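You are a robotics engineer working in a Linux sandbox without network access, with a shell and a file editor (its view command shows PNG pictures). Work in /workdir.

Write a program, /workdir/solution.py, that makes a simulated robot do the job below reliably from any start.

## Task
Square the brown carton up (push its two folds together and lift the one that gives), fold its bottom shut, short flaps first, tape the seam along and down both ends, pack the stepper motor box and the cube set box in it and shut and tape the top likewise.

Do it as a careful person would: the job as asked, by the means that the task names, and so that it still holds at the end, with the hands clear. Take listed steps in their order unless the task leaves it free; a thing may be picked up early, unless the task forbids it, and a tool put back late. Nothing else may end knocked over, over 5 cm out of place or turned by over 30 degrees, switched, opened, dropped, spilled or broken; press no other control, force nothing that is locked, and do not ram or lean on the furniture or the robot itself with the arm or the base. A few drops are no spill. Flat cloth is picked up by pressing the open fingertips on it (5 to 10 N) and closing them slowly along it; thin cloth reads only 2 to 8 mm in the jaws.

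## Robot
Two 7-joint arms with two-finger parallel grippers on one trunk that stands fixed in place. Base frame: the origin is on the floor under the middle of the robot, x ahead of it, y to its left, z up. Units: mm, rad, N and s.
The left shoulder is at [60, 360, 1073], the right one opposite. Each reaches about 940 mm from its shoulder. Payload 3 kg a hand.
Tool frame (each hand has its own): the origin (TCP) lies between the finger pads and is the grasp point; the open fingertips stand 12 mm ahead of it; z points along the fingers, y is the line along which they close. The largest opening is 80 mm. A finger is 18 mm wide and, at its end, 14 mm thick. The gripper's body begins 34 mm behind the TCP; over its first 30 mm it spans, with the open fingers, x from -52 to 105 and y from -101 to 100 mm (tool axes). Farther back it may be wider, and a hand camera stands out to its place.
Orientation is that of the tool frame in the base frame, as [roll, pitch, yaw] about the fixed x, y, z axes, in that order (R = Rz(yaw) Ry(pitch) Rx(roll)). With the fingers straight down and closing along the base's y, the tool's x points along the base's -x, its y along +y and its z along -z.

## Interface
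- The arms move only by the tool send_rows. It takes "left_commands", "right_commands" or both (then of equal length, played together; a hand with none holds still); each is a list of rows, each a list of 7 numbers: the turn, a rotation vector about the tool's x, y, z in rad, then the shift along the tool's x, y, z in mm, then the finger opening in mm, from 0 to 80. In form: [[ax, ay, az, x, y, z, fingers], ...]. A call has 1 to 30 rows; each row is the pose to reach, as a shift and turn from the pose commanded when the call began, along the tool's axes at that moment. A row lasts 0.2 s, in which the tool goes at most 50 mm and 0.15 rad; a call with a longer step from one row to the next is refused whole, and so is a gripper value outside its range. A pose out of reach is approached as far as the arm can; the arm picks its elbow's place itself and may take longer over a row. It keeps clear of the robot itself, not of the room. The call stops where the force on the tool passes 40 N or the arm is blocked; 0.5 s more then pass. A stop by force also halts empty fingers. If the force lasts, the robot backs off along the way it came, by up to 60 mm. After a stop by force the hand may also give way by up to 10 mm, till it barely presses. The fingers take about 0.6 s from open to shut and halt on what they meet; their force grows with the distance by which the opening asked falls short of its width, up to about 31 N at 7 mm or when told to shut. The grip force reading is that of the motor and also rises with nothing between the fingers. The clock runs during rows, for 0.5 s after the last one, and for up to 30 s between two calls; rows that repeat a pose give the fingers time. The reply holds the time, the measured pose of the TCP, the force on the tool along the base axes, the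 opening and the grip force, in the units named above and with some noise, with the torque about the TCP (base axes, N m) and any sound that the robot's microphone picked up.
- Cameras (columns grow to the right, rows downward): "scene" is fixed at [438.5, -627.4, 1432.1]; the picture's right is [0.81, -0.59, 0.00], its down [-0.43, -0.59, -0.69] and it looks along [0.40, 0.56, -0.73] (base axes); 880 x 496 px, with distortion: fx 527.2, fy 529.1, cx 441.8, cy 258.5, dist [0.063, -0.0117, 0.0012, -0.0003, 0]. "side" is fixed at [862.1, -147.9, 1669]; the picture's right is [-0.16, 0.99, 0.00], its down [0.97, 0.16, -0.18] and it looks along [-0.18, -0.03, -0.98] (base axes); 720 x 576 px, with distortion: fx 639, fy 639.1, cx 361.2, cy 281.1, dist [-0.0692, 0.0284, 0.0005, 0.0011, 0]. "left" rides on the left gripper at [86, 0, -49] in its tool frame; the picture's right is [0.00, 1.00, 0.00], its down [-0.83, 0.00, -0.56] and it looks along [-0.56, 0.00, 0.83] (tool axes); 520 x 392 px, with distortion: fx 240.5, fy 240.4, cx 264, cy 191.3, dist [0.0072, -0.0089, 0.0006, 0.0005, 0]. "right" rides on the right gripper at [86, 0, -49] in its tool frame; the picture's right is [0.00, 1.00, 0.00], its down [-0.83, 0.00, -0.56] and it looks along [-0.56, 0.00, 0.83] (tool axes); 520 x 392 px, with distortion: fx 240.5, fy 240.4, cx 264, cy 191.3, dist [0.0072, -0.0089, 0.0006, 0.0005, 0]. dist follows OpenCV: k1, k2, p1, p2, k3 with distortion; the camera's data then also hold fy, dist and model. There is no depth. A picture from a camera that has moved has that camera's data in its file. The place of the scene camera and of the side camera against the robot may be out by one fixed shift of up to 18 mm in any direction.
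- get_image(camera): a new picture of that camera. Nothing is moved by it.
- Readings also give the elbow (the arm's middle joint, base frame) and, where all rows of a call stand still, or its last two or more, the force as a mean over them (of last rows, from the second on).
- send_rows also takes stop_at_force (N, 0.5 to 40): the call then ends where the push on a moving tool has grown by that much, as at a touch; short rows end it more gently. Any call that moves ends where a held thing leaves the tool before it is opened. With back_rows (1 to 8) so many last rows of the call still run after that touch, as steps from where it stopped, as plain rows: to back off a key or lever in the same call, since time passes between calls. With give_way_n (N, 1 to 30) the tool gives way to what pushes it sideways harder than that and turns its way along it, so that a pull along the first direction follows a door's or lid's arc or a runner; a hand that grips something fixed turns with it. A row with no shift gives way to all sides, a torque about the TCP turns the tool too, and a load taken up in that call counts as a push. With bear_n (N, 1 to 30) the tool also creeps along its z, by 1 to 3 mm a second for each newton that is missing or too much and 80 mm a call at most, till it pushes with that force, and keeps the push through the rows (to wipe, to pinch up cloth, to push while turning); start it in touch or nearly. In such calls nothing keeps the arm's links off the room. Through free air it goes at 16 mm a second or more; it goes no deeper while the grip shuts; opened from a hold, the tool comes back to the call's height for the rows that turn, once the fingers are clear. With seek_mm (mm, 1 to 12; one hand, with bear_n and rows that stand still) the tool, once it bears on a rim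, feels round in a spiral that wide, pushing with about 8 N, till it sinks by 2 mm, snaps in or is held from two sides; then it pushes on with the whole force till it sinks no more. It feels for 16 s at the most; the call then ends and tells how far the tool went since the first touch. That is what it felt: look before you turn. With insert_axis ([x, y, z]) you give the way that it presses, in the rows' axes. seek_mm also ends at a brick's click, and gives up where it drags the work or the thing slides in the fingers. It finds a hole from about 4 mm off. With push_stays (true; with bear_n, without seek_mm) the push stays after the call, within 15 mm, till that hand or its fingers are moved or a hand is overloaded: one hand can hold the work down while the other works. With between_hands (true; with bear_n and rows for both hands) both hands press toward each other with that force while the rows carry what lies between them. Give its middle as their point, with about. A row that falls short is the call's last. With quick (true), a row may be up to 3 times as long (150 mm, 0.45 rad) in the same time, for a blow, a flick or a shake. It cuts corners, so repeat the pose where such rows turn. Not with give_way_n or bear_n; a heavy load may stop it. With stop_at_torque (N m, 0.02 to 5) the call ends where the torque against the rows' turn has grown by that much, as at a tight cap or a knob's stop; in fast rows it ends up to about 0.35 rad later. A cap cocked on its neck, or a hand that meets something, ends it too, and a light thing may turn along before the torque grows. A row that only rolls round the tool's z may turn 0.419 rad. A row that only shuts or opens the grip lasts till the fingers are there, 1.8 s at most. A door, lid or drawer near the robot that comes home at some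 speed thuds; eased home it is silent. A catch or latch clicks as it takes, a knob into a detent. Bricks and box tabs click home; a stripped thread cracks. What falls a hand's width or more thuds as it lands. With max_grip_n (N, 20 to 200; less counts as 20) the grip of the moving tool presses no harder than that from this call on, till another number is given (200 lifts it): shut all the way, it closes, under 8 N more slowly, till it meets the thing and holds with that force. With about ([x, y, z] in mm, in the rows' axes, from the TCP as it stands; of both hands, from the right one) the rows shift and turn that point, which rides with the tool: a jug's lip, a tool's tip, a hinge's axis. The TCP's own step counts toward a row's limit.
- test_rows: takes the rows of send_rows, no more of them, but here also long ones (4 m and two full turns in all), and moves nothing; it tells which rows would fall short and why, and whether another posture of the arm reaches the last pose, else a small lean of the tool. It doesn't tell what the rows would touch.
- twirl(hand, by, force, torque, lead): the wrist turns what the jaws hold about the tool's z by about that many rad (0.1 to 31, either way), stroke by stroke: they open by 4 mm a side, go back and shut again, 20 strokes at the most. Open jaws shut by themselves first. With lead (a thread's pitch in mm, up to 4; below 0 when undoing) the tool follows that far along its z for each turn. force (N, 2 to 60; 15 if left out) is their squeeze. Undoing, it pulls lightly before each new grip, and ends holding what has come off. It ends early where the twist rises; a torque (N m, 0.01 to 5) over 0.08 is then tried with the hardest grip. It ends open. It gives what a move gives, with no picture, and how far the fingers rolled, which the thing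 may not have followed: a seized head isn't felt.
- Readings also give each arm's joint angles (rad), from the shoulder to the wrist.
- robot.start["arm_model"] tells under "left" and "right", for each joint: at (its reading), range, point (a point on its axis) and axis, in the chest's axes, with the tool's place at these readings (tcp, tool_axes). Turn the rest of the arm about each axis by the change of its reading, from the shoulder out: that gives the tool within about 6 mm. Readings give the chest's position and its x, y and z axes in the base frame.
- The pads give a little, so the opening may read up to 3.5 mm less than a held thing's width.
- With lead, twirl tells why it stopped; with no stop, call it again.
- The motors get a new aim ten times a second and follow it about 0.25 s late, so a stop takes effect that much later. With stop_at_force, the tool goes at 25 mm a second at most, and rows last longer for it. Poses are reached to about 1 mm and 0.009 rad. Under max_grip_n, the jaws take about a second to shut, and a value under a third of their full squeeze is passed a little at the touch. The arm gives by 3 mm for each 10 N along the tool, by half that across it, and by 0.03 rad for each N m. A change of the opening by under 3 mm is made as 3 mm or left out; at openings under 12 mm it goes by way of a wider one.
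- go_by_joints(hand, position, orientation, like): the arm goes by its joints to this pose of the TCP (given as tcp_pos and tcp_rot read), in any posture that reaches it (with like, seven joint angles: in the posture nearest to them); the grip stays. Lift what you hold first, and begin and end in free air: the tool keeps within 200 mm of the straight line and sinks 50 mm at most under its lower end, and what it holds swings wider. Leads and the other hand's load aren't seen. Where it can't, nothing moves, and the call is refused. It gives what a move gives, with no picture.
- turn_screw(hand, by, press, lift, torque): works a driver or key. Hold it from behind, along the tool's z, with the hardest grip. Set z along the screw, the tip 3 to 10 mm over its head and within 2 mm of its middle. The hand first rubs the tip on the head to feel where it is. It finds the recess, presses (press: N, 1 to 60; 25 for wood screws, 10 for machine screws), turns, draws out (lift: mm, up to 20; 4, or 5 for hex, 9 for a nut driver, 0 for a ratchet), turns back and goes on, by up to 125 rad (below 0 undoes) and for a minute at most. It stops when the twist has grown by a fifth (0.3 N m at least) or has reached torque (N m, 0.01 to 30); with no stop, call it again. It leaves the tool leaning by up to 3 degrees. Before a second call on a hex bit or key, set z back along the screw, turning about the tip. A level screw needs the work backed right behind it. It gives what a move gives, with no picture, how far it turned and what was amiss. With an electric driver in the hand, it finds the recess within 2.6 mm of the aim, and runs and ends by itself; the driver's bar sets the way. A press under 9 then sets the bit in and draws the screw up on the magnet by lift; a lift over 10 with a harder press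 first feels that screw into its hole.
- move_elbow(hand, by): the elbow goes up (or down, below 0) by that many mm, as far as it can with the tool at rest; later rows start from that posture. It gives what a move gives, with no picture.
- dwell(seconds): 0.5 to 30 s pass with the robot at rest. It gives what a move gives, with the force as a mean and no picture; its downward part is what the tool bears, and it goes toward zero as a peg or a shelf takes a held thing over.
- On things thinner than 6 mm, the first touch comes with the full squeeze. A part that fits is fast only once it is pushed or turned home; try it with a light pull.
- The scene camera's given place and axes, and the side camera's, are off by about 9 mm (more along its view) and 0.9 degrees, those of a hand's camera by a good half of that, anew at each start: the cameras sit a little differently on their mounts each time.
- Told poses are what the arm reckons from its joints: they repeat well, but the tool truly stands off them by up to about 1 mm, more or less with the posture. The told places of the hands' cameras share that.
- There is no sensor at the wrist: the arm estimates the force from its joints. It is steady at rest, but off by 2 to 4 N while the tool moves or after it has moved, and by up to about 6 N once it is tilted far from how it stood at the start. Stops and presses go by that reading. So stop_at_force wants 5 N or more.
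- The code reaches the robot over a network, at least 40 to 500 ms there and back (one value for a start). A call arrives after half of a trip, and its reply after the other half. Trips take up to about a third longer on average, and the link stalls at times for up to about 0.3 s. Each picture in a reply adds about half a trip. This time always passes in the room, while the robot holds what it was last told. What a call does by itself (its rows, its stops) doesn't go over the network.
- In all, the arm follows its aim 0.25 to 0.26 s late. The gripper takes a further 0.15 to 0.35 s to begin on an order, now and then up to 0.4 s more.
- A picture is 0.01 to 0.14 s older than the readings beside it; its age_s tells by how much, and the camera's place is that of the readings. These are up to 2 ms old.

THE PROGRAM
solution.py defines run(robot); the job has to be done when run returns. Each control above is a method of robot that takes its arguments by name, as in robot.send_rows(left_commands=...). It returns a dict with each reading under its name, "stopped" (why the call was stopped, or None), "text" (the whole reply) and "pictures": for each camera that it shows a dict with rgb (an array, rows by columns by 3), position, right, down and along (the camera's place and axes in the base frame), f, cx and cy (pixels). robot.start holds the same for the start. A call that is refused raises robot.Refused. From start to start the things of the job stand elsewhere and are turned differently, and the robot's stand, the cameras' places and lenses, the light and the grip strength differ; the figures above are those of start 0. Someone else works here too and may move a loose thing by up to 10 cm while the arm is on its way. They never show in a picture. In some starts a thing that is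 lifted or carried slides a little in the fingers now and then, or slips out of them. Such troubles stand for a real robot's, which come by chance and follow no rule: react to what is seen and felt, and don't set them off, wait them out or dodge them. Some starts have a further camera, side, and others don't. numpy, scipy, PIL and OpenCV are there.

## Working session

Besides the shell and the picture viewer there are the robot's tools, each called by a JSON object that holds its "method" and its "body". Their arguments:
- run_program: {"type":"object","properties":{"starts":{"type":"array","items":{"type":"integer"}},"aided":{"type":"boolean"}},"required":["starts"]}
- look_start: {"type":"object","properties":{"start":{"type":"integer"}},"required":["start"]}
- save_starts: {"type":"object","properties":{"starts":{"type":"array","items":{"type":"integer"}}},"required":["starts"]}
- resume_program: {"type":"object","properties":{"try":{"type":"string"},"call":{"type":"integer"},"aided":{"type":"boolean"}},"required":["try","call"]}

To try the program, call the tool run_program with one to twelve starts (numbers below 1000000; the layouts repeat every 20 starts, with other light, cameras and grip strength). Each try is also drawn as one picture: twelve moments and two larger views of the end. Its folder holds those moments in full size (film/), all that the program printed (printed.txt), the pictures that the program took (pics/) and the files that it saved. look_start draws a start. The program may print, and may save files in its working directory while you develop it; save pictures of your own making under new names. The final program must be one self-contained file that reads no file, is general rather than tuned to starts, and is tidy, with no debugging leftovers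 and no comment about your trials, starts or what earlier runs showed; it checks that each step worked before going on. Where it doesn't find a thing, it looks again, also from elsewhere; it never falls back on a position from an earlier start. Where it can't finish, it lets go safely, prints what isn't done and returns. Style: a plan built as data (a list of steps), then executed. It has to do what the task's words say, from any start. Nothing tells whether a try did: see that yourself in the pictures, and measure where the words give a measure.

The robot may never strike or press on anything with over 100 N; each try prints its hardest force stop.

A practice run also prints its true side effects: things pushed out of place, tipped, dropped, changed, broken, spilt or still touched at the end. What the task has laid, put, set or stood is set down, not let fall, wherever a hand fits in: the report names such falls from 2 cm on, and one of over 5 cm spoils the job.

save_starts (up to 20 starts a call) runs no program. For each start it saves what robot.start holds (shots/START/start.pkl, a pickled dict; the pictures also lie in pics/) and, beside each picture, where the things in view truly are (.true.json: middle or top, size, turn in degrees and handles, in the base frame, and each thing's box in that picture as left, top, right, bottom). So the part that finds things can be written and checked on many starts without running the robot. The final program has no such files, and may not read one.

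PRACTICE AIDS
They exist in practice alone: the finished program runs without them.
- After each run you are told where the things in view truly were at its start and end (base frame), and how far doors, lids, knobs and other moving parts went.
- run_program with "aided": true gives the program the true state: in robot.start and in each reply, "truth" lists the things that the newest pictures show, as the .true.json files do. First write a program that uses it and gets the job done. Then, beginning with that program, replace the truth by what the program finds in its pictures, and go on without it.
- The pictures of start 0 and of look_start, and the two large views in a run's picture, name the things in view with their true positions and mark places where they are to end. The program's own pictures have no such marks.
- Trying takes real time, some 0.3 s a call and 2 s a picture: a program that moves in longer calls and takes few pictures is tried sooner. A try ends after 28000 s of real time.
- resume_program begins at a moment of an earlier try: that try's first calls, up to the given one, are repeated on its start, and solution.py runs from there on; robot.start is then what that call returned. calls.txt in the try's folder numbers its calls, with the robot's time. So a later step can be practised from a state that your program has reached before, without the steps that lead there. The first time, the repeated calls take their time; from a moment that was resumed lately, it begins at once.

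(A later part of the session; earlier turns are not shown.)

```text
truly, parts that move: brown carton back bottom flap turns from 90 (shut) to 0 (open) degrees: 0 at the start, -50.5 to 90.5 on the way, 90 at the end; brown carton right bottom flap turns from 90 (shut) to 0 (open) degrees: -0 at the start, -0 to 157.5 on the way, 89.7 at the end; brown carton back wall turns from 90 (shut) to 0 (open) degrees: 178 at the start, 45 to 178 on the way, 92.7 at the end; brown carton front bottom flap turns from 90 (shut) to 0 (open) degrees: 0 at the start, -51.3 to 90.5 on the way, 90 at the end; brown carton left bottom flap turns from 90 (shut) to 0 (open) degrees: 0 at the start, 0 to 157 on the way, 89.7 at the end; brown carton back top flap turns from 90 (shut) to 0 (open) degrees: 0 at the start, -67.3 to 91.2 on the way, 89.9 at the end; brown carton left wall turns from 90 (shut) to 0 (open) degrees: 2 at the start, 2 to 135 on the way, 87.3 at the end; brown carton front top flap turns from 90 (shut) to 0 (open) degrees: 0 at the start, -60.4 to 90.3 on the way, 90.1 at the end
The carton is packed, shut and taped.

start 77: the program ran to its end; ended at 1040 s after 511 calls; force stops 0; side effects: none; picture: runs/066_start77/film.png
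truly, at the start (base frame, mm): brown carton middle [668.0, -117.0, 742.0], turned -62.0 degrees; stepper motor box middle [823.0, 43.0, 765.0], turned -159.0 degrees; brown carton inside top [633.0, -135.0, 813.0], turned -62.0 degrees; cube set box middle [777.0, 191.0, 755.0], turned 139.0 degrees; brown carton back bottom flap middle [661.0, -278.0, 751.0], turned to 0.0 degrees (shut 90.0, open 0.0); brown carton front bottom flap middle [596.0, -154.0, 742.0], turned to 0.0 degrees (shut 90.0, open 0.0); brown carton right bottom flap middle [678.0, -303.0, 744.0], turned to -0.0 degrees (shut 90.0, open 0.0); brown carton left bottom flap middle [585.0, -126.0, 748.0], turned to 0.0 degrees (shut 90.0, open 0.0); brown carton back wall middle [733.0, -240.0, 751.0], turned to 178.0 degrees (shut 90.0, open 0.0); brown carton right wall middle [747.0, -267.0, 744.0], turned to 2.0 degrees (shut 90.0, open 0.0); brown carton left wall middle [654.0, -90.0, 748.0], turned to 2.0 degrees (shut 90.0, open 0.0); brown carton back top flap middle [805.0, -203.0, 751.0], turned to 0.0 degrees (shut 90.0, open 0.0); brown carton left top flap middle [723.0, -54.0, 748.0], turned to 0.0 degrees (shut 90.0, open 0.0); brown carton right top flap middle [815.0, -231.0, 744.0], turned to -0.0 degrees (shut 90.0, open 0.0); brown carton front top flap middle [740.0, -79.0, 742.0], turned to 0.0 degrees (shut 90.0, open 0.0)
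truly, at the end (base frame, mm): brown carton middle [697.0, 1.0, 787.0], turned -10.0 degrees; stepper motor box middle [651.0, -64.0, 772.0], turned -11.0 degrees; brown carton inside top [685.0, -69.0, 748.0], turned -10.0 degrees; cube set box middle [726.0, -82.0, 762.0], turned -12.0 degrees; brown carton back top flap middle [685.0, -106.0, 833.0], turned to 90.1 degrees (shut 90.0, open 0.0); brown carton back wall middle [678.0, -141.0, 787.0], turned to 92.7 degrees (shut 90.0, open 0.0); brown carton left top flap middle [623.0, -57.0, 829.0], turned to 90.0 degrees (shut 90.0, open 0.0); brown carton left wall middle [588.0, -52.0, 787.0], turned to 87.3 degrees (shut 90.0, open 0.0); brown carton right top flap middle [753.0, -83.0, 829.0], turned to 90.0 degrees (shut 90.0, open 0.0)
truly, parts that move: brown carton back bottom flap turns from 90 (shut) to 0 (open) degrees: 0 at the start, -50.1 to 90.5 on the way, 90 at the end; brown carton front bottom flap turns from 90 (shut) to 0 (open) degrees: 0 at the start, -53.4 to 90.4 on the way, 90 at the end; brown carton right bottom flap turns from 90 (shut) to 0 (open) degrees: -0 at the start, -0 to 157.1 on the way, 89.7 at the end; brown carton left bottom flap turns from 90 (shut) to 0 (open) degrees: 0 at the start, 0 to 154.8 on the way, 89.7 at the end; brown carton back wall turns from 90 (shut) to 0 (open) degrees: 178 at the start, 45 to 178 on the way, 92.7 at the end; brown carton right wall turns from 90 (shut) to 0 (open) degrees: 2 at the start, 2 to 135 on the way, 87.3 at the end; brown carton left wall turns from 90 (shut) to 0 (open) degrees: 2 at the start, 2 to 135 on the way, 87.3 at the end; brown carton back top flap turns from 90 (shut) to 0 (open) degrees: 0 at the start, -66.6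 to 91.2 on the way, 90.1 at the end
The carton is packed, shut and taped.

start 78: the program ran to its end; ended at 1086 s after 486 calls; force stops 0; side effects: none; picture: runs/066_start78/film.png
truly, at the start (base frame, mm): brown carton middle [707.0, -183.0, 742.0], turned -89.0 degrees; stepper motor box middle [700.0, -24.0, 765.0], turned -25.0 degrees; brown carton inside top [667.0, -184.0, 813.0], turned -89.0 degrees; cube set box middle [859.0, 204.0, 755.0], turned -66.0 degrees; brown carton back bottom flap middle [628.0, -324.0, 751.0], turned to 0.0 degrees (shut 90.0, open 0.0); brown carton back wall middle [709.0, -323.0, 751.0], turned to 178.0 degrees (shut 90.0, open 0.0); brown carton front bottom flap middle [625.0, -184.0, 742.0], turned to 0.0 degrees (shut 90.0, open 0.0); brown carton left bottom flap middle [629.0, -154.0, 748.0], turned to 0.0 degrees (shut 90.0, open 0.0); brown carton back top flap middle [790.0, -322.0, 751.0], turned to 0.0 degrees (shut 90.0, open 0.0); brown carton left wall middle [706.0, -153.0, 748.0], turned to 2.0 degrees (shut 90.0, open 0.0); brown carton front top flap middle [788.0, -182.0, 742.0], turned to 0.0 degrees (shut 90.0, open 0.0); brown carton left top flap middle [784.0, -152.0, 748.0], turned to 0.0 degrees (shut 90.0, open 0.0)
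truly, at the end (base frame, mm): brown carton middle [697.0, 1.0, 787.0], turned -10.0 degrees; stepper motor box middle [648.0, -69.0, 772.0], turned 170.0 degrees; brown carton inside top [684.0, -69.0, 748.0], turned -10.0 degrees; cube set box middle [722.0, -84.0, 762.0], turned 169.0 degrees; brown carton back top flap middle [681.0, -106.0, 833.0], turned to 90.1 degrees (shut 90.0, open 0.0); brown carton back wall middle [675.0, -141.0, 787.0], turned to 91.8 degrees (shut 90.0, open 0.0); brown carton left top flap middle [621.0, -57.0, 829.0], turned to 90.0 degrees (shut 90.0, open 0.0); brown carton left wall middle [586.0, -52.0, 787.0], turned to 88.2 degrees (shut 90.0, open 0.0)
truly, parts that move: brown carton back bottom flap turns from 90 (shut) to 0 (open) degrees: 0 at the start, -52.4 to 90.6 on the way, 90 at the end; brown carton back wall turns from 90 (shut) to 0 (open) degrees: 178 at the start, 45 to 178 on the way, 91.8 at the end; brown carton front bottom flap turns from 90 (shut) to 0 (open) degrees: 0 at the start, -54.1 to 90.5 on the way, 90 at the end; brown carton left bottom flap turns from 90 (shut) to 0 (open) degrees: 0 at the start, 0 to 156.6 on the way, 89.7 at the end; brown carton back top flap turns from 90 (shut) to 0 (open) degrees: 0 at the start, -72.4 to 91.5 on the way, 90.1 at the end; brown carton left wall turns from 90 (shut) to 0 (open) degrees: 2 at the start, 2 to 135 on the way, 88.2 at the end; brown carton front top flap turns from 90 (shut) to 0 (open) degrees: 0 at the start, -61.5 to 90.3 on the way, 90.3 at the end; brown carton left top flap turns from 90 (shut) to 0 (open) degrees: 0 at the start, 0 to 115.6 on the way, 90 at the end
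The carton is packed, shut and taped.

start 79: the program ran to its end; ended at 1053 s after 497 calls; force stops 0; side effects: none; picture: runs/066_start79/film.png
truly, at the start (base frame, mm): brown carton middle [746.0, -254.0, 742.0], turned -89.0 degrees; stepper motor box middle [733.0, -12.0, 765.0], turned 77.0 degrees; brown carton inside top [706.0, -254.0, 813.0], turned -89.0 degrees; cube set box middle [632.0, 69.0, 755.0], turned 104.0 degrees; brown carton back bottom flap middle [666.0, -395.0, 751.0], turned to 0.0 degrees (shut 90.0, open 0.0); brown carton right bottom flap middle [670.0, -425.0, 744.0], turned to -0.0 degrees (shut 90.0, open 0.0); brown carton front bottom flap middle [665.0, -255.0, 742.0], turned to 0.0 degrees (shut 90.0, open 0.0); brown carton left bottom flap middle [668.0, -225.0, 748.0], turned to 0.0 degrees (shut 90.0, open 0.0); brown carton back wall middle [747.0, -394.0, 751.0], turned to 178.0 degrees (shut 90.0, open 0.0); brown carton left wall middle [746.0, -224.0, 748.0], turned to 2.0 degrees (shut 90.0, open 0.0); red tape gun middle [744.0, -586.0, 769.0], turned 10.0 degrees; brown carton back top flap middle [829.0, -393.0, 751.0], turned to 0.0 degrees (shut 90.0, open 0.0); brown carton front top flap middle [827.0, -253.0, 742.0], turned to 0.0 degrees (shut 90.0, open 0.0); brown carton left top flap middle [823.0, -223.0, 748.0], turned to 0.0 degrees (shut 90.0, open 0.0)
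truly, at the end (base frame, mm): brown carton middle [697.0, 1.0, 787.0], turned -10.0 degrees; stepper motor box middle [649.0, -64.0, 772.0], turned 170.0 degrees; brown carton inside top [684.0, -70.0, 748.0], turned -10.0 degrees; cube set box middle [728.0, -84.0, 762.0], turned -12.0 degrees; brown carton back top flap middle [684.0, -106.0, 833.0], turned to 90.0 degrees (shut 90.0, open 0.0); brown carton back wall middle [677.0, -141.0, 787.0], turned to 92.7 degrees (shut 90.0, open 0.0); brown carton left top flap middle [622.0, -57.0, 829.0], turned to 89.9 degrees (shut 90.0, open 0.0); brown carton left wall middle [587.0, -52.0, 787.0], turned to 87.3 degrees (shut 90.0, open 0.0); brown carton right top flap middle [752.0, -84.0, 829.0], turned to 89.9 degrees (shut 90.0, open 0.0)
truly, parts that move: brown carton back bottom flap turns from 90 (shut) to 0 (open) degrees: 0 at the start, -48.8 to 90.5 on the way, 90 at the end; brown carton right bottom flap turns from 90 (shut) to 0 (open) degrees: -0 at the start, -0 to 157.2 on the way, 89.7 at the end; brown carton front bottom flap turns from 90 (shut) to 0 (open) degrees: 0 at the start, -52.5 to 90.4 on the way, 90 at the end; brown carton left bottom flap turns from 90 (shut) to 0 (open) degrees: 0 at the start, 0 to 154.6 on the way, 89.7 at the end; brown carton back wall turns from 90 (shut) to 0 (open) degrees: 178 at the start, 45 to 178 on the way, 92.7 at the end; brown carton left wall turns from 90 (shut) to 0 (open) degrees: 2 at the start, 2 to 135 on the way, 87.3 at the end; brown carton back top flap turns from 90 (shut) to 0 (open) degrees: 0 at the start, -65.8 to 91.3 on the way, 90 at the end; brown carton front top flap turns from 90 (shut) to 0 (open) degrees: 0 at the start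, -63.2 to 90.3 on the way, 90.2 at the end
The carton is packed, shut and taped.

start 80: the program ran to its end; ended at 1012 s after 490 calls; force stops 0; side effects: none; picture: runs/066_start80/film.png
truly, at the start (base frame, mm): brown carton middle [774.0, -180.0, 742.0], turned -122.0 degrees; stepper motor box middle [830.0, -15.0, 765.0], turned 98.0 degrees; brown carton inside top [740.0, -159.0, 813.0], turned -122.0 degrees; cube set box middle [712.0, 58.0, 755.0], turned 45.0 degrees; brown carton back bottom flap middle [631.0, -256.0, 751.0], turned to 0.0 degrees (shut 90.0, open 0.0); brown carton back wall middle [700.0, -299.0, 751.0], turned to 178.0 degrees (shut 90.0, open 0.0); brown carton back top flap middle [769.0, -342.0, 751.0], turned to 0.0 degrees (shut 90.0, open 0.0); brown carton front bottom flap middle [705.0, -137.0, 742.0], turned to 0.0 degrees (shut 90.0, open 0.0); brown carton left bottom flap middle [724.0, -113.0, 748.0], turned to 0.0 degrees (shut 90.0, open 0.0); brown carton left wall middle [790.0, -154.0, 748.0], turned to 2.0 degrees (shut 90.0, open 0.0); brown carton front top flap middle [843.0, -223.0, 742.0], turned to 0.0 degrees (shut 90.0, open 0.0); brown carton left top flap middle [855.0, -195.0, 748.0], turned to 0.0 degrees (shut 90.0, open 0.0)
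truly, at the end (base frame, mm): brown carton middle [690.0, 13.0, 787.0], turned -13.0 degrees; stepper motor box middle [639.0, -55.0, 772.0], turned -12.0 degrees; brown carton inside top [674.0, -57.0, 748.0], turned -13.0 degrees; cube set box middle [714.0, -78.0, 762.0], turned -19.0 degrees; brown carton back top flap middle [672.0, -93.0, 833.0], turned to 90.1 degrees (shut 90.0, open 0.0); brown carton back wall middle [664.0, -128.0, 787.0], turned to 92.7 degrees (shut 90.0, open 0.0); brown carton left top flap middle [613.0, -41.0, 829.0], turned to 90.0 degrees (shut 90.0, open 0.0); brown carton left wall middle [578.0, -35.0, 787.0], turned to 87.3 degrees (shut 90.0, open 0.0)
truly, parts that move: brown carton back bottom flap turns from 90 (shut) to 0 (open) degrees: 0 at the start, -51.9 to 90.5 on the way, 90 at the end; brown carton back wall turns from 90 (shut) to 0 (open) degrees: 178 at the start, 45 to 178 on the way, 92.7 at the end; brown carton back top flap turns from 90 (shut) to 0 (open) degrees: 0 at the start, -72.1 to 91.3 on the way, 90.1 at the end; brown carton front bottom flap turns from 90 (shut) to 0 (open) degrees: 0 at the start, -53.8 to 90.5 on the way, 90 at the end; brown carton left bottom flap turns from 90 (shut) to 0 (open) degrees: 0 at the start, 0 to 156.2 on the way, 89.7 at the end; brown carton left wall turns from 90 (shut) to 0 (open) degrees: 2 at the start, 2 to 135 on the way, 87.3 at the end; brown carton front top flap turns from 90 (shut) to 0 (open) degrees: 0 at the start, -60.8 to 90.3 on the way, 90.3 at the end; brown carton left top flap turns from 90 (shut) to 0 (open) degrees: 0 at the start, 0 to 113.4 on the way, 90 at the end
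The carton is packed, shut and taped.

start 81: the program ran to its end; ended at 1162 s after 490 calls; force stops 0; side effects: none; picture: runs/066_start81/film.png
truly, at the start (base frame, mm): brown carton middle [758.0, -189.0, 742.0], turned -104.0 degrees; stepper motor box middle [805.0, -9.0, 765.0], turned 178.0 degrees; brown carton inside top [719.0, -180.0, 813.0], turned -104.0 degrees; cube set box middle [835.0, 150.0, 755.0], turned 9.0 degrees; brown carton back bottom flap middle [646.0, -306.0, 751.0], turned to 0.0 degrees (shut 90.0, open 0.0); brown carton right bottom flap middle [643.0, -336.0, 744.0], turned to -0.0 degrees (shut 90.0, open 0.0); brown carton back wall middle [725.0, -325.0, 751.0], turned to 178.0 degrees (shut 90.0, open 0.0); brown carton right wall middle [718.0, -354.0, 744.0], turned to 2.0 degrees (shut 90.0, open 0.0); brown carton front bottom flap middle [679.0, -170.0, 742.0], turned to 0.0 degrees (shut 90.0, open 0.0); brown carton left bottom flap middle [690.0, -141.0, 748.0], turned to 0.0 degrees (shut 90.0, open 0.0); brown carton back top flap middle [804.0, -344.0, 751.0], turned to 0.0 degrees (shut 90.0, open 0.0); brown carton left wall middle [765.0, -160.0, 748.0], turned to 2.0 degrees (shut 90.0, open 0.0); red tape gun middle [762.0, -532.0, 769.0], turned 16.0 degrees; brown carton front top flap middle [837.0, -208.0, 742.0], turned to 0.0 degrees (shut 90.0, open 0.0); brown carton left top flap middle [840.0, -178.0, 748.0], turned to 0.0 degrees (shut 90.0, open 0.0)
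truly, at the end (base frame, mm): brown carton middle [697.0, 1.0, 787.0], turned -10.0 degrees; stepper motor box middle [648.0, -69.0, 772.0], turned -10.0 degrees; brown carton inside top [684.0, -69.0, 748.0], turned -10.0 degrees; cube set box middle [726.0, -84.0, 762.0], turned -10.0 degrees; brown carton back top flap middle [683.0, -106.0, 833.0], turned to 90.1 degrees (shut 90.0, open 0.0); brown carton back wall middle [677.0, -141.0, 787.0], turned to 92.6 degrees (shut 90.0, open 0.0); brown carton left top flap middle [622.0, -56.0, 829.0], turned to 90.0 degrees (shut 90.0, open 0.0); brown carton left wall middle [587.0, -52.0, 787.0], turned to 87.4 degrees (shut 90.0, open 0.0)
truly, parts that move: brown carton back bottom flap turns from 90 (shut) to 0 (open) degrees: 0 at the start, -51.9 to 90.5 on the way, 90 at the end; brown carton right bottom flap turns from 90 (shut) to 0 (open) degrees: -0 at the start, -0 to 157.6 on the way, 89.7 at the end; brown carton back wall turns from 90 (shut) to 0 (open) degrees: 178 at the start, 45 to 178 on the way, 92.6 at the end; brown carton right wall turns from 90 (shut) to 0 (open) degrees: 2 at the start, 2 to 135 on the way, 87.4 at the end; brown carton front bottom flap turns from 90 (shut) to 0 (open) degrees: 0 at the start, -53.1 to 90.5 on the way, 90 at the end; brown carton left bottom flap turns from 90 (shut) to 0 (open) degrees: 0 at the start, 0 to 155.8 on the way, 89.7 at the end; brown carton back top flap turns from 90 (shut) to 0 (open) degrees: 0 at the start, -73.7 to 91.2 on the way, 90.1 at the end; brown carton left wall turns from 90 (shut) to 0 (open) degrees: 2 at the start, 2 to 135 on the way, 87.4 at the end
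The carton is packed, shut and taped.

start 82: the program ran to its end; ended at 42 s after 40 calls; force stops 0; side effects: none; picture: runs/066_start82/film.png
truly, at the start (base frame, mm): brown carton middle [746.0, -30.0, 742.0], turned 93.0 degrees; stepper motor box middle [495.0, 16.0, 765.0], turned 171.0 degrees; brown carton inside top [786.0, -28.0, 813.0], turned 93.0 degrees; cube set box middle [430.0, 235.0, 755.0], turned -102.0 degrees; carton leaflet middle [772.0, 395.0, 873.0], turned 1.0 degrees; brown carton right top flap middle [661.0, 136.0, 744.0], turned to -0.0 degrees (shut 90.0, open 0.0); brown carton back top flap middle [658.0, 106.0, 751.0], turned to 0.0 degrees (shut 90.0, open 0.0); brown carton right wall middle [738.0, 140.0, 744.0], turned to 2.0 degrees (shut 90.0, open 0.0); brown carton left top flap middle [670.0, -63.0, 748.0], turned to 0.0 degrees (shut 90.0, open 0.0); brown carton back wall middle [740.0, 110.0, 751.0], turned to 178.0 degrees (shut 90.0, open 0.0); brown carton front top flap middle [665.0, -34.0, 742.0], turned to 0.0 degrees (shut 90.0, open 0.0); brown carton left wall middle [747.0, -60.0, 748.0], turned to 2.0 degrees (shut 90.0, open 0.0); brown carton right bottom flap middle [816.0, 144.0, 744.0], turned to -0.0 degrees (shut 90.0, open 0.0); brown carton back bottom flap middle [821.0, 114.0, 751.0], turned to 0.0 degrees (shut 90.0, open 0.0); brown carton left bottom flap middle [825.0, -56.0, 748.0], turned to 0.0 degrees (shut 90.0, open 0.0); brown carton front bottom flap middle [827.0, -26.0, 742.0], turned to 0.0 degrees (shut 90.0, open 0.0)
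truly, at the end (base frame, mm): brown carton middle [746.0, -30.0, 742.0], turned 93.0 degrees; stepper motor box middle [495.0, 16.0, 765.0], turned 171.0 degrees; brown carton inside top [786.0, -28.0, 813.0], turned 93.0 degrees; cube set box middle [430.0, 235.0, 755.0], turned -102.0 degrees; carton leaflet middle [772.0, 395.0, 873.0], turned 1.0 degrees; brown carton back top flap middle [658.0, 106.0, 751.0], turned to 0.0 degrees (shut 90.0, open 0.0)
truly, parts that move: brown carton right top flap turns from 90 (shut) to 0 (open) degrees: -0 at the start, -0 to -0 on the way, -0 at the end; brown carton back top flap turns from 90 (shut) to 0 (open) degrees: 0 at the start, 0 to 0 on the way, 0 at the end; brown carton right wall turns from 90 (shut) to 0 (open) degrees: 2 at the start, 2 to 2 on the way, 2 at the end; brown carton left top flap turns from 90 (shut) to 0 (open) degrees: 0 at the start, 0 to 0 on the way, 0 at the end; brown carton back wall turns from 90 (shut) to 0 (open) degrees: 178 at the start, 178 to 178 on the way, 178 at the end; brown carton front top flap turns from 90 (shut) to 0 (open) degrees: 0 at the start, 0 to 0 on the way, 0 at the end; brown carton left wall turns from 90 (shut) to 0 (open) degrees: 2 at the start, 2 to 2 on the way, 2 at the end; brown carton right bottom flap turns from 90 (shut) to 0 (open) degrees: -0 at the start, -0 to -0 on the way, -0 at the end
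Trouble (find the things): the tape gun lies out of reach.
Trouble (find the things): the tape gun lies out of reach.
Trouble (find the things): the tape gun lies out of reach.
Trouble (find the things): the tape gun is not to be seen.
Not done: find the things; move the boxes out of the way; slide the flat carton into reach; square the carton; stand it bottom up; spread the long bottom flaps; fold the short bottom flaps; fold the long bottom flaps; ready the gun for the bottom; tape the bottom; leave the gun in its place; check the bottom tape; turn the carton over; spread the long top flaps; pack the stepper motor box; pack the cube set box; fold the short top flaps; fold the long top flaps; ready the gun for the top; tape the top; leave the gun in its place again; check the top tape.

start 83: the program ran to its end; ended at 252 s after 167 calls; force stops 0; side effects: none; picture: runs/066_start83/film.png
truly, at the start (base frame, mm): brown carton middle [709.0, -204.0, 742.0], turned -66.0 degrees; stepper motor box middle [837.0, 6.0, 765.0], turned -178.0 degrees; brown carton inside top [673.0, -220.0, 813.0], turned -66.0 degrees; cube set box middle [739.0, -8.0, 755.0], turned -96.0 degrees; brown carton back bottom flap middle [691.0, -365.0, 751.0], turned to 0.0 degrees (shut 90.0, open 0.0); brown carton front bottom flap middle [635.0, -236.0, 742.0], turned to 0.0 degrees (shut 90.0, open 0.0); brown carton left bottom flap middle [626.0, -207.0, 748.0], turned to 0.0 degrees (shut 90.0, open 0.0); brown carton back wall middle [765.0, -332.0, 751.0], turned to 178.0 degrees (shut 90.0, open 0.0); brown carton left wall middle [697.0, -176.0, 748.0], turned to 2.0 degrees (shut 90.0, open 0.0); brown carton back top flap middle [840.0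, -299.0, 751.0], turned to 0.0 degrees (shut 90.0, open 0.0); brown carton left top flap middle [768.0, -145.0, 748.0], turned to 0.0 degrees (shut 90.0, open 0.0); brown carton front top flap middle [784.0, -171.0, 742.0], turned to 0.0 degrees (shut 90.0, open 0.0); red tape gun middle [774.0, -555.0, 769.0], turned 23.0 degrees
truly, at the end (base frame, mm): brown carton middle [709.0, -204.0, 742.0], turned -66.0 degrees; stepper motor box middle [584.0, 252.0, 765.0], turned 180.0 degrees; brown carton inside top [673.0, -220.0, 813.0], turned -66.0 degrees; cube set box middle [695.0, 164.0, 755.0], turned -95.0 degrees; brown carton back bottom flap middle [691.0, -365.0, 751.0], turned to 0.0 degrees (shut 90.0, open 0.0); brown carton front bottom flap middle [635.0, -236.0, 742.0], turned to 0.0 degrees (shut 90.0, open 0.0); brown carton left bottom flap middle [626.0, -207.0, 748.0], turned to 0.0 degrees (shut 90.0, open 0.0); brown carton back wall middle [765.0, -332.0, 751.0], turned to 178.0 degrees (shut 90.0, open 0.0); brown carton left wall middle [697.0, -176.0, 748.0], turned to 2.0 degrees (shut 90.0, open 0.0)
truly, parts that move: brown carton back bottom flap turns from 90 (shut) to 0 (open) degrees: 0 at the start, 0 to 0 on the way, 0 at the end; brown carton front bottom flap turns from 90 (shut) to 0 (open) degrees: 0 at the start, 0 to 0 on the way, 0 at the end; brown carton left bottom flap turns from 90 (shut) to 0 (open) degrees: 0 at the start, 0 to 0 on the way, 0 at the end; brown carton back wall turns from 90 (shut) to 0 (open) degrees: 178 at the start, 178 to 178 on the way, 178 at the end; brown carton left wall turns from 90 (shut) to 0 (open) degrees: 2 at the start, 2 to 2 on the way, 2 at the end; brown carton back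 top flap turns from 90 (shut) to 0 (open) degrees: 0 at the start, 0 to 0 on the way, 0 at the end; brown carton left top flap turns from 90 (shut) to 0 (open) degrees: 0 at the start, 0 to 0 on the way, 0 at the end; brown carton front top flap turns from 90 (shut) to 0 (open) degrees: 0 at the start, 0 to 0 on the way, 0 at the end
Trouble (move the boxes out of the way): the cube set box is not where it was.
Trouble (move the boxes out of the way): the cube set box is not where it was.
Trouble (move the boxes out of the way): the cube set box is not where it was.
Trouble (move the boxes out of the way): the cube set box is not where it was.
Trouble (move the boxes out of the way): the cube set box is not where it was.
Trouble (move the boxes out of the way): the cube set box is not where it was.
Not done: move the boxes out of the way; slide the flat carton into reach; square the carton; stand it bottom up; spread the long bottom flaps; fold the short bottom flaps; fold the long bottom flaps; ready the gun for the bottom; tape the bottom; leave the gun in its place; check the bottom tape; turn the carton over; spread the long top flaps; pack the stepper motor box; pack the cube set box; fold the short top flaps; fold the long top flaps; ready the gun for the top; tape the top; leave the gun in its place again; check the top tape.

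start 84: the program ran to its end; ended at 1219 s after 504 calls; force stops 0; side effects: none; picture: runs/066_start84/film.png
truly, at the start (base frame, mm): brown carton middle [761.0, -119.0, 742.0], turned -106.0 degrees; stepper motor box middle [909.0, 163.0, 765.0], turned 34.0 degrees; brown carton inside top [723.0, -108.0, 813.0], turned -106.0 degrees; cube set box middle [679.0, 76.0, 755.0], turned -87.0 degrees; brown carton right bottom flap middle [639.0, -261.0, 744.0], turned to -0.0 degrees (shut 90.0, open 0.0); brown carton back bottom flap middle [644.0, -231.0, 751.0], turned to 0.0 degrees (shut 90.0, open 0.0); brown carton back wall middle [722.0, -254.0, 751.0], turned to 178.0 degrees (shut 90.0, open 0.0); brown carton back top flap middle [800.0, -276.0, 751.0], turned to 0.0 degrees (shut 90.0, open 0.0); red tape gun middle [804.0, -451.0, 769.0], turned 4.0 degrees; brown carton front bottom flap middle [683.0, -97.0, 742.0], turned to 0.0 degrees (shut 90.0, open 0.0); brown carton left bottom flap middle [695.0, -69.0, 748.0], turned to 0.0 degrees (shut 90.0, open 0.0); brown carton left wall middle [769.0, -91.0, 748.0], turned to 2.0 degrees (shut 90.0, open 0.0); brown carton front top flap middle [839.0, -142.0, 742.0], turned to 0.0 degrees (shut 90.0, open 0.0); brown carton left top flap middle [843.0, -112.0, 748.0], turned to 0.0 degrees (shut 90.0, open 0.0)
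truly, at the end (base frame, mm): brown carton middle [696.0, 1.0, 787.0], turned -10.0 degrees; stepper motor box middle [649.0, -69.0, 772.0], turned 170.0 degrees; brown carton inside top [683.0, -69.0, 748.0], turned -10.0 degrees; cube set box middle [723.0, -85.0, 762.0], turned 170.0 degrees; brown carton back top flap middle [682.0, -106.0, 833.0], turned to 90.1 degrees (shut 90.0, open 0.0); brown carton back wall middle [676.0, -141.0, 787.0], turned to 92.4 degrees (shut 90.0, open 0.0); brown carton left top flap middle [621.0, -57.0, 829.0], turned to 90.0 degrees (shut 90.0, open 0.0); brown carton left wall middle [586.0, -52.0, 787.0], turned to 87.6 degrees (shut 90.0, open 0.0); brown carton right top flap middle [751.0, -83.0, 829.0], turned to 90.0 degrees (shut 90.0, open 0.0)
truly, parts that move: brown carton right bottom flap turns from 90 (shut) to 0 (open) degrees: -0 at the start, -0 to 157.9 on the way, 89.7 at the end; brown carton back bottom flap turns from 90 (shut) to 0 (open) degrees: 0 at the start, -52.6 to 90.5 on the way, 90 at the end; brown carton back wall turns from 90 (shut) to 0 (open) degrees: 178 at the start, 45 to 178 on the way, 92.4 at the end; brown carton back top flap turns from 90 (shut) to 0 (open) degrees: 0 at the start, -73.9 to 91.2 on the way, 90.1 at the end; brown carton front bottom flap turns from 90 (shut) to 0 (open) degrees: 0 at the start, -51.3 to 90.4 on the way, 90 at the end; brown carton left bottom flap turns from 90 (shut) to 0 (open) degrees: 0 at the start, 0 to 153.4 on the way, 89.7 at the end; brown carton left wall turns from 90 (shut) to 0 (open) degrees: 2 at the start, 2 to 135 on the way, 87.6 at the end; brown carton front top flap turns from 90 (shut) to 0 (open) degrees: 0 at the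 start, -61.3 to 90.3 on the way, 90.3 at the end
The carton is packed, shut and taped.
```

```bash
cd /workdir; cat fin/f_boxes.py; ls runs/066_start83/pics | grep png | tr '\n' ' '
```

```text
# ---------------------------------------------------------------- the two boxes

def obstacles(job, name):
    """The bench, the things on it but this box, and all that may stand at its back."""
    back = max(job.near_edge + 310, job.boxes[name].x + 65)
    others = [box for other, box in job.boxes.items() if other != name]
    return ([job.bench_block(), block((back, 1400), (-900, 180), (0, 1300))]
            + job.carton.parts() + placed(job.gun, GUN_BODY) + [part for box in others for part in box.parts()])


def free(job, name, grip, box):
    """Whether the open hand at this grip, and the box at this place, keep clear of everything."""
    around = obstacles(job, name)
    return (clearance(placed(grip, hand_shape(80)), around + box.parts()) > 4
            and clearance(box.parts(), around[1:]) > 0)


def shifting_grips(box):
    """Grips in the box's frame, upright ones first; the leaning ones reach farther."""
    for lean, quarter in itertools.product((0, 20, -30, -45, -55), range(4)):
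        side, (along, across) = heading(90 * quarter), box.size[:2][::-1 if quarter % 2 else 1]
        if across < 72:
            place = side * np.clip(lean / 30, -1, 1) * (along / 2 - 16) + Z * max(box.size[2] - 14, 21)
            yield pose(place, leaning(side, lean))


def come_to_box(job, hand, name, hover, opening):
    """Go over the box and see that it is still there."""
    box = job.boxes[name]
    job.travel(grips={hand: 80}, **{hand: hover})
    seen, worth = refit_box(name, box, [job.view(hand)])
    if worth < 0.55 or flat_distance((seen.x, seen.y), (box.x, box.y)) > 12 or abs(seen.yaw - box.yaw) > 10:
        raise Trouble(f'the {name} is not where it was')
    job.boxes[name], job.arms.grip[hand] = seen, opening
    return seen


def take_box(job, hand, name, grip):
    """Take the box by a grip that is given in its frame."""
    arms, box = job.arms, job.boxes[name]
    seen = come_to_box(job, hand, name, moved(box.frame() @ grip, 70 * Z), 80)
    arms.move(**{hand: moved(seen.frame() @ grip, 55 * Z)})
    if arms.move(step=5, touch=12, **{hand: seen.frame() @ grip}):
        raise Trouble(f'the fingers met something over the {name}')
    arms.jaws(**{hand: 0})
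    if abs(arms.opening(hand) + 1 - np.abs(grip[:3, 1]) @ box.size) > 6:
        raise Trouble(f'the grip on the {name} is bad')


def carry_box(job, hand, name, way, **how):
    """Move the held box; if it is lost, note where to look for it."""
    width = job.arms.opening(hand)
    try:
        job.arms.move(settle=1, **how, **{hand: way})
        if job.arms.opening(hand) < width - 8:
            raise Trouble(f'the {name} has left the fingers')
    finally:
        x, y, _ = job.arms.at(hand)[:3, 3]
        job.boxes[name] = replace(job.boxes[name], x=x, y=y)


def stowed(job, name):
    box = job.boxes[name]
    return (job.left_end - 75 < box.y < job.left_end - 25 and box.x < 815 and abs(wrap(box.yaw, 180)) < 20)


def places_for(job, hand, name):
    """Where to put a box: along the bench's left end or, failing that, nearer to the left hand."""
    box = job.boxes[name]
    xs = sorted(np.linspace(job.near_edge + 55, 795, 5), key=lambda x: -abs(x - (job.near_edge + 850) / 2))
    ends = [replace(box, x=x, y=job.left_end - 48, yaw=yaw) for x in xs for yaw in (0, 180)] * (hand == 'left')
    now = flat_distance((box.x, box.y), SHOULDER['left'])
    between = [replace(box, x=x, y=y) for y in range(200, -41, -40) for x in xs
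               if flat_distance((x, y), SHOULDER['left']) < min(now - 40, 750)]
    return [place for place in ends + between
            if all(flat_distance((place.x, place.y), (other.x, other.y)) > 115
                   for key, other in job.boxes.items() if key != name)]


def shift_box(job, name):
    """Move the box to or toward its waiting place, if a hand can; tell whether one could."""
    box, arms = job.boxes[name], job.arms
    job.rest(*HANDS)
    for hand, grip in itertools.product(HANDS, shifting_grips(box)):
        start = box.frame() @ grip
        way = job.over(hand, moved(start, 70 * Z)) + [start]
        if not (within_arm(hand, start) and free(job, name, start, box) and arms.reaches(**{hand: way})):
            continue
        for place in places_for(job, hand, name):
            end = place.frame() @ grip
            if not (within_arm(hand, end) and free(job, name, end, place)):
                continue
            path, around = line(hand, start, end, 10), obstacles(job, name)[2:]
            load = hand_shape(80) + placed(np.linalg.inv(start), box.parts())
            lift = next((rise for rise in (20, 45, 70, 100) if all(
                clearance(placed(moved(T, rise * Z), load), around) > 8 for T in path)), job.headroom() - job.bench)
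            across = [moved(start, lift * Z), moved(end, lift * Z), moved(end, 8 * Z)]
            if arms.reaches(**{hand: way + across + [end]}):
                take_box(job, hand, name, grip)
                carry_box(job, hand, name, [moved(arms.aim[hand], lift * Z)] + across[1:], step=25)
                carry_box(job, hand, name, moved(end, Z), step=4)
                arms.jaws(**{hand: 80})
                job.boxes[name] = place
                job.see_box(name)
                return True
    return False


def draw_box_nearer(job, name):
    """Press on a box that no grip reaches and slide it toward the left hand; tell whether a hand could."""
    box, arms = job.boxes[name], job.arms
    top = carry(box.frame(), Z * box.size[2])
    spots = ((35, 0), (44, 0), (44, 0.4), (44, 0.8), (50, 0.85))     # the lean, and how far toward the nearest corner
    for (lean, share), hand, off in itertools.product(spots, HANDS, (-25, 0, -60, 25)):
        side = heading(yaw_of(SHOULDER[hand] - top))
        corner = max(box.parts()[0][1::2], key=lambda point: point @ side)
        start = fingertip(top + share * (corner - top), leaning(side, lean), 1)
        pull = 100 * heading(yaw_of(SHOULDER['left'] - top) + off)
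        places = [replace(box, x=box.x + k * pull[0], y=box.y + k * pull[1]) for k in (0, 0.5, 1)]
        way = [moved(start, -8 * Z), moved(start, pull - 8 * Z)]
        if (all(free(job, name, moved(start, 6 * Z + k * pull), place) for k, place in zip((0, 0.5, 1), places))
                and within_arm(hand, start) and arms.reaches(**{hand: job.over(hand, start) + way})):
            come_to_box(job, hand, name, moved(start, 50 * Z), 0)
            arms.move(step=6, settle=2, **{hand: way[0]})
            arms.move(step=10, settle=2, **{hand: way[1]})
            job.boxes[name] = places[-1]
            job.see_box(name)
            return True
    return False


def stow_boxes(job):
    """Set both boxes down along the bench's left end, where they are out of the way."""
    for name in job.boxes:
        job.see_box(name)
    for _ in range(6):
        astray = sorted((name for name in job.boxes if not stowed(job, name)), key=lambda name: -job.boxes[name].y)
        if not astray:
            return
        if not any(move(job, name) for move in (shift_box, draw_box_nearer) for name in astray):
            raise Trouble('no hand can take the ' + ' or the '.join(astray))
    raise Trouble('the boxes are still in the way')


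def box_inside(job, name):
    """Whether the box shows in the carton, seen from above."""
    mouth = job.carton.mouth()
    inside = carry(mouth, block(range(-95, 96, 5), range(-65, 66, 5), [-45]))[None]
    for view in job.look({'left': orbit(carry(mouth, -60 * Z), job.carton.yaw + 40, 83, 280)}):
        if sample(view.layer(BOX_COLOUR[name]), view.project(inside)).mean() > 0.04:
            job.boxes[name] = replace(job.boxes[name], x=job.carton.x, y=job.carton.y)
            return True
    return False


def pack(job, name, end):
    """Lower the box into this end (1 far, -1 near) of the carton, with the camera toward the other.

    The hand's body comes to rest on the long flaps, so a low box is held by one end and goes in aslant."""
    arms = job.arms
    if box_inside(job, name):
        return
    for _ in range(3):
        box = job.see_box(name)
        job.rest(*HANDS)
        offset, lean = (5, 0) if box.size[2] > 45 else (box.size[0] / 2 - 14, 18)
        grips = [fingertip(side * offset + Z * (box.size[2] - 12.5), leaning(side, lean)) for side in (X, -X)]
        grips = [grip for grip in grips
                 if free(job, name, box.frame() @ grip, box) and job.reaches(left=box.frame() @ grip)]
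        if grips or not shift_box(job, name):
            break
    if not grips:
        raise Trouble(f'the left hand cannot take the {name}')
    mouth = job.carton.mouth()
    inside = mouth @ pose([end * (43 - offset), 0, 0], leaning(-end * X))
    take_box(job, 'left', name, max(grips, key=lambda grip: (box.frame() @ grip)[:3, 0] @ inside[:3, 0]))
    carry_box(job, 'left', name, job.over('left', moved(inside, 20 * Z), hang=box.size[2] + 15), step=30)
    carry_box(job, 'left', name, moved(inside, -39 * Z), step=6)
    arms.jaws(left=min(arms.opening('left') + 20, 80))
    arms.move(left=moved(inside, 30 * Z), step=15)
    if not box_inside(job, name):
        raise Trouble(f'the {name} is not seen in the carton')


000_left.png 000_right.png 000_scene.png 000_side.png 003_left.png 004_right.png 008_left.png 009_right.png 012_left.png 013_right.png 017_left.png 018_right.png 021_left.png 022_right.png 026_left.png 027_right.png 035_left.png 038_left.png 044_left.png 058_left.png 064_right.png 077_left.png 083_left.png 091_left.png 093_right.png 096_left.png 100_left.png 106_left.png 114_left.png 115_right.png 119_left.png 122_left.png 128_left.png 136_left.png 137_right.png 140_left.png 144_left.png 149_left.png 158_left.png 159_right.png 162_left.png 165_left.png 171_left.png 179_left.png 180_right.png 183_left.png 187_left.png 192_left.png 
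```

View /workdir/runs/066_start83/film.png

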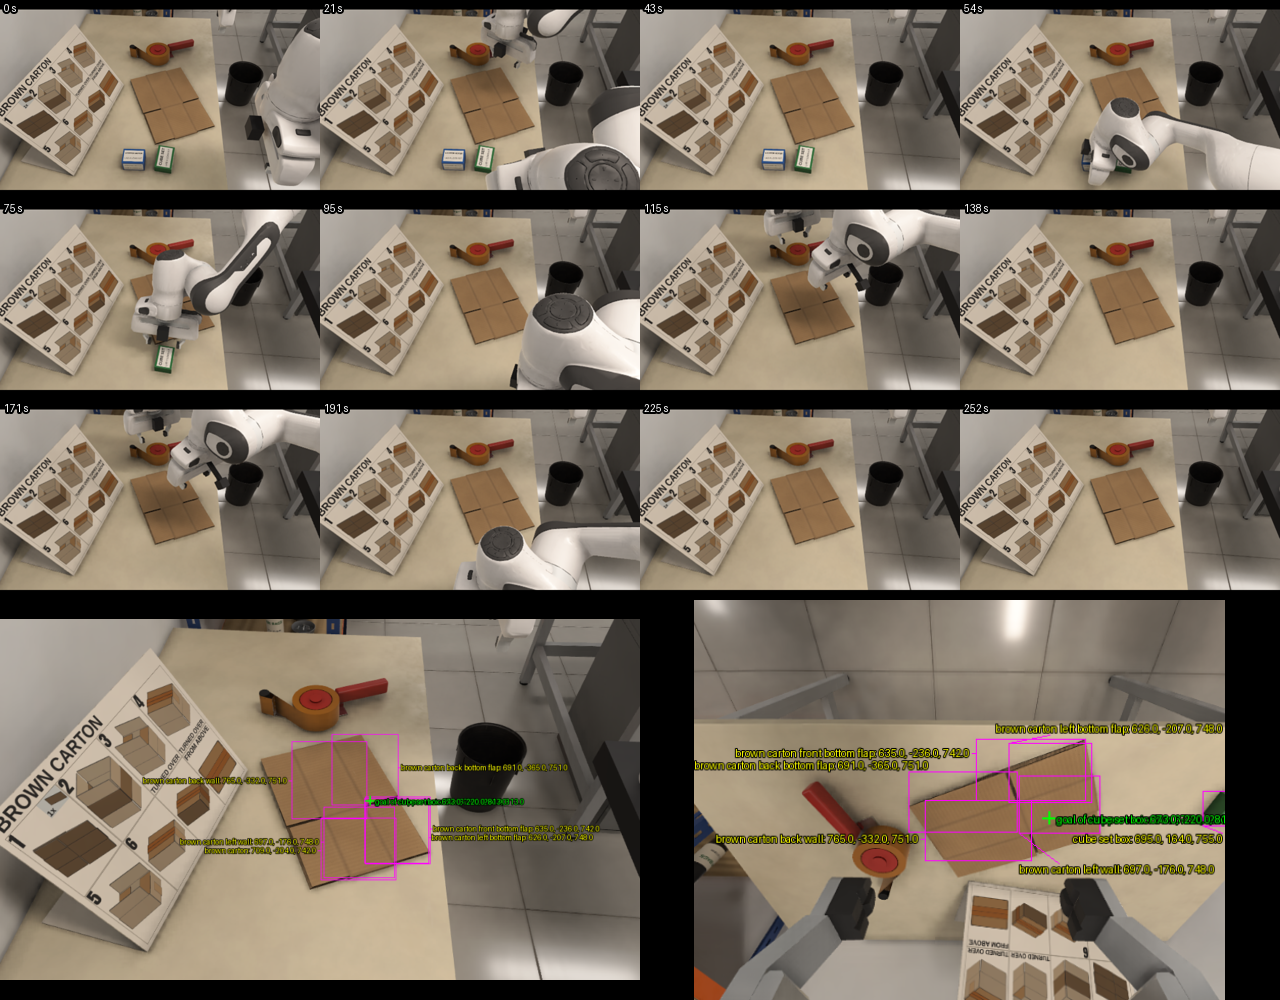

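```bash
cd /workdir; cat dev/off.py; grep -n "^def align" -B1 -A42 fin/c_vision.py | cut -c1-135; grep -n "^def overlap" -A16 fin/c_vision.py; grep -n "^def find_box" -A24 fin/c_vision.py; cat runs/066_start83/pics/083_left.json | head -c 700; cat mont.py | head -20
```

```text
"""offline helpers on the final program's parts"""
import json,glob,pickle,time,sys
from PIL import Image
for f in sorted(glob.glob('/workdir/fin/[abc]_*.py')): exec(open(f).read())
np.set_printoptions(precision=2,suppress=True,linewidth=170)
def loadp(path):
    p=json.load(open(path.replace('.png','.json'))); p['rgb']=np.array(Image.open(path).convert('RGB')); return p
def toolof(p):
    R=np.column_stack([p['right'],p['down'],p['along']])@CAMERA_AXES.T; return pose(np.array(p['position'])-R@CAMERA_PLACE,R)
def mkview(path,cams,opening=80):
    p=loadp(path); v=View(p,cams['left' if 'left' in path else 'right'],toolof(p),opening); v.rgb=cv2.undistort(p['rgb'],v.lens,np.array(p['dist'])); v.name=path; return v
def draw(v,parts,col=(255,0,255),sc=2,img=None):
    im=cv2.resize(v.rgb,None,fx=sc,fy=sc,interpolation=cv2.INTER_CUBIC) if img is None else img
    for part in parts:
        c=np.clip(v.project(part),-3000,3000); cv2.polylines(im,[cv2.convexHull(np.round(((c+.5)*sc-.5)*8).astype(np.int32))],True,col,1,cv2.LINE_AA,3)
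    return im
def grid(name,ims,cols):
    h=max(i.shape[0] for i in ims); w=max(i.shape[1] for i in ims); W=np.zeros((h*-(-len(ims)//cols),w*cols,3),np.uint8)
    for k,i in enumerate(ims):
        if i.ndim==2: i=np.dstack([np.clip(i*255,0,255).astype(np.uint8)]*3)
        W[k//cols*h:k//cols*h+i.shape[0],k%cols*w:k%cols*w+i.shape[1]]=i
    Image.fromarray(W).save(name)
def unpack(v):
    if not isinstance(v,dict): return v
    k=v.get('_')
    if k is None: return {a:unpack(x) for a,x in v.items()}
    if k=='array': return np.array(v['v'])
    if k=='Camera': c=Camera(); vars(c).update(unpack(v['v'])); return c
    x=[unpack(y) for y in v['v']]
    return tuple(x) if k=='tuple' else x if k=='list' else globals()[k](*x)
class Run:
    def __init__(s,d):
        s.d=d=d if '/' in d else '/workdir/runs/'+d; s.log=json.load(open(d+'/log.json'))
        s.states={x['step']:unpack(x['state']) for x in s.log['states']}; s.cams=s.states[max(s.states)]['cameras']
        fs=[f for f in sorted(glob.glob(d+'/pics/*t.png'),key=lambda f:int(f.split('/')[-1].split('_')[0]))]
        fs=fs[-len(s.log['pics']):]; s.pics={p[0]:(f,p[2],p[3]) for f,p in zip(fs,s.log['pics'])}
        assert all(p[1] in f for f,p in zip(fs,s.log['pics']))
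    def view(s,n): return mkview(s.pics[n][0],s.cams,s.pics[n][1])
158-
159:def align(shape, guess, doubt, views, colour, reaches=(14, 8, 4, 3)):
160-    """Fit the numbers of shape(numbers) to the views; doubt is how far each may be out.
161-
162-    Returns the numbers and the share of the outline that lies on an edge of the colour."""
163-    numbers = guess = np.array(guess, float)
164-    for reach in reaches:
165-        parts = shape(numbers)
166-        matches = [(view, *m) for view in views for m in [outline_matches(parts, view, colour, reach)] if m]
167-
168-        def misses(values):
169-            corners = np.vstack(shape(values))
170-            return np.concatenate([((view.project(blend @ corners) - edge) * normals).sum(1)
171-                                   for view, blend, normals, edge, _ in matches] + [np.zeros(0)])
172-
173-        def cost(values):
174-            miss = misses(values)
175-            return np.r_[miss / (1 + (miss / (reach / 5)) ** 2) ** 0.35, (values - guess) / doubt]
176-
177-        numbers = least_squares(cost, numbers, x_scale=doubt, max_nfev=15).x
178-    return numbers, (np.abs(misses(numbers)) < 2).sum() / (sum(m[-1] for m in matches) + 10)
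179-
180-
181-class Map:
182-    """The bench seen from above, on a grid."""
183-
184-    STEP = 5.0
185-    xs, ys = np.arange(330, 1150, STEP), np.arange(-850, 600, STEP)
186-
187-    @classmethod
188-    def layers(cls, views, colour, height):
189-        """For each view the colour at this height, and whether the view shows the place."""
190-        grid = np.stack(np.broadcast_arrays(cls.xs[:, None], cls.ys[None], height), -1)
191-        pixels = [view.project(grid) for view in views]
192-        shown = np.array([sample(view.usable, p) > 0.99 for view, p in zip(views, pixels)])
193-        return np.array([sample(view.layer(colour), p) for view, p in zip(views, pixels)]) * shown, shown
194-
195-    @classmethod
196-    def mean(cls, views, colour, height):
197-        shares, shown = cls.layers(views, colour, height)
198-        return (shares.sum(0) / (shown.sum(0) + 0.2)).astype(np.float32)
199-
200-    @classmethod
201-    def places(cls, image, parts, yaws, count=4):
93:def overlap(parts, views, colour):
94-    """How well the shape covers the colour and no more: 1 where they agree in all the views."""
95-    hit = size = spill = rim = 0.0
96-    for view in views:
97-        inside = view.mask(parts)
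98-        x, y, w, h = cv2.boundingRect(inside)
99-        crop = np.s_[max(y - 8, 0):y + h + 8, max(x - 8, 0):x + w + 8]
100-        inside, usable, share = inside[crop], view.usable[crop], view.layer(colour)[crop]
101-        around = (cv2.dilate(inside, np.ones((13, 13), np.uint8)) - inside) * usable
102-        inside = inside * usable
103-        hit, size = hit + (share * inside).sum(), size + inside.sum()
104-        spill, rim = spill + (share * around).sum(), rim + around.sum()
105-    return hit / (size + 30) - 0.5 * spill / (rim + 30)
106-
107-
108-def search(shape, guess, doubt, views, colour):
109-    """Roughly fit the numbers of shape(numbers), one at a time, so that the shape covers the colour."""
336:def find_box(name, views, level, where):
337-    """The box, on whichever face it rests, at a place for which where(x, y) holds; or None."""
338-    colour, (a, b, c) = BOX_COLOUR[name], BOX_SIZE[name]
339-    best, score = None, 0.55
340-    image = Map.mean(views, colour, level + c * 0.6) * where(Map.xs[:, None], Map.ys[None])
341-    for x, y, _ in Map.places(image, [CORNERS * 28], [0], 3):
342-        near = [v for v in views if overlap([CORNERS * 15 + [x, y, level + 20]], [v], colour) > 0.05]
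343-        for size, yaw in itertools.product({(a, b, c), (a, c, b), (b, c, a)} if near else (), (0, 45, 90, 135)):
344-            box, worth = refit_box(name, Box(level, x, y, yaw, size), near, (20, 10, 5, 3))
345-            worth += 0.03 * (size == (a, b, c))
346-            if worth > score and where(box.x, box.y):
347-                best, score = box, worth
348-    return best
349-
350-
351-def refit_gun(gun, views):
352-    """The gun fitted from about where it is, and how well it then agrees with the views.
353-
354-    If it lies flat, it stays so; if not, its handle alone is fitted, which shows from all sides."""
355-    def place(numbers):
356-        shift = pose(numbers[:3], Rotation.from_rotvec(np.radians(numbers[3:])).as_matrix())
357-        return pose(middle) @ shift @ moved(gun, -middle)
358-
359-    def shape(numbers):
360-        return placed(place(numbers), red)
{"position": [708.0, 249.8, 879.1], "right": [0.9972, -0.074, 0.0007], "down": [-0.0616, -0.8251, 0.5616], "along": [-0.041, -0.5602, -0.8274], "f": 240.5, "cx": 264.0, "cy": 191.3, "fy": 240.4, "dist": [0.0072, -0.0089, 0.0006, 0.0005, 0], "model": "radial", "age_s": 0.04}import sys,glob,os
from PIL import Image, ImageDraw
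# usage: mont.py out cols scale files...
out,cols,sc=sys.argv[1],int(sys.argv[2]),float(sys.argv[3]); fs=sys.argv[4:]
ims=[]
for f in fs:
    crop=None
    if ':' in f: f,c=f.split(':'); crop=tuple(map(int,c.split(',')))
    im=Image.open(f).convert('RGB')
    if crop: im=im.crop(crop)
    im=im.resize((int(im.width*sc),int(im.height*sc)),Image.LANCZOS); ImageDraw.Draw(im).text((3,3),os.path.basename(f),fill=(255,255,0)); ims.append(im)
w=max(i.width for i in ims);h=max(i.height for i in ims)
W=Image.new('RGB',(w*cols,h*((len(ims)+cols-1)//cols)))
for k,i in enumerate(ims): W.paste(i,((k%cols)*w,(k//cols)*h))
W.save(out)
```

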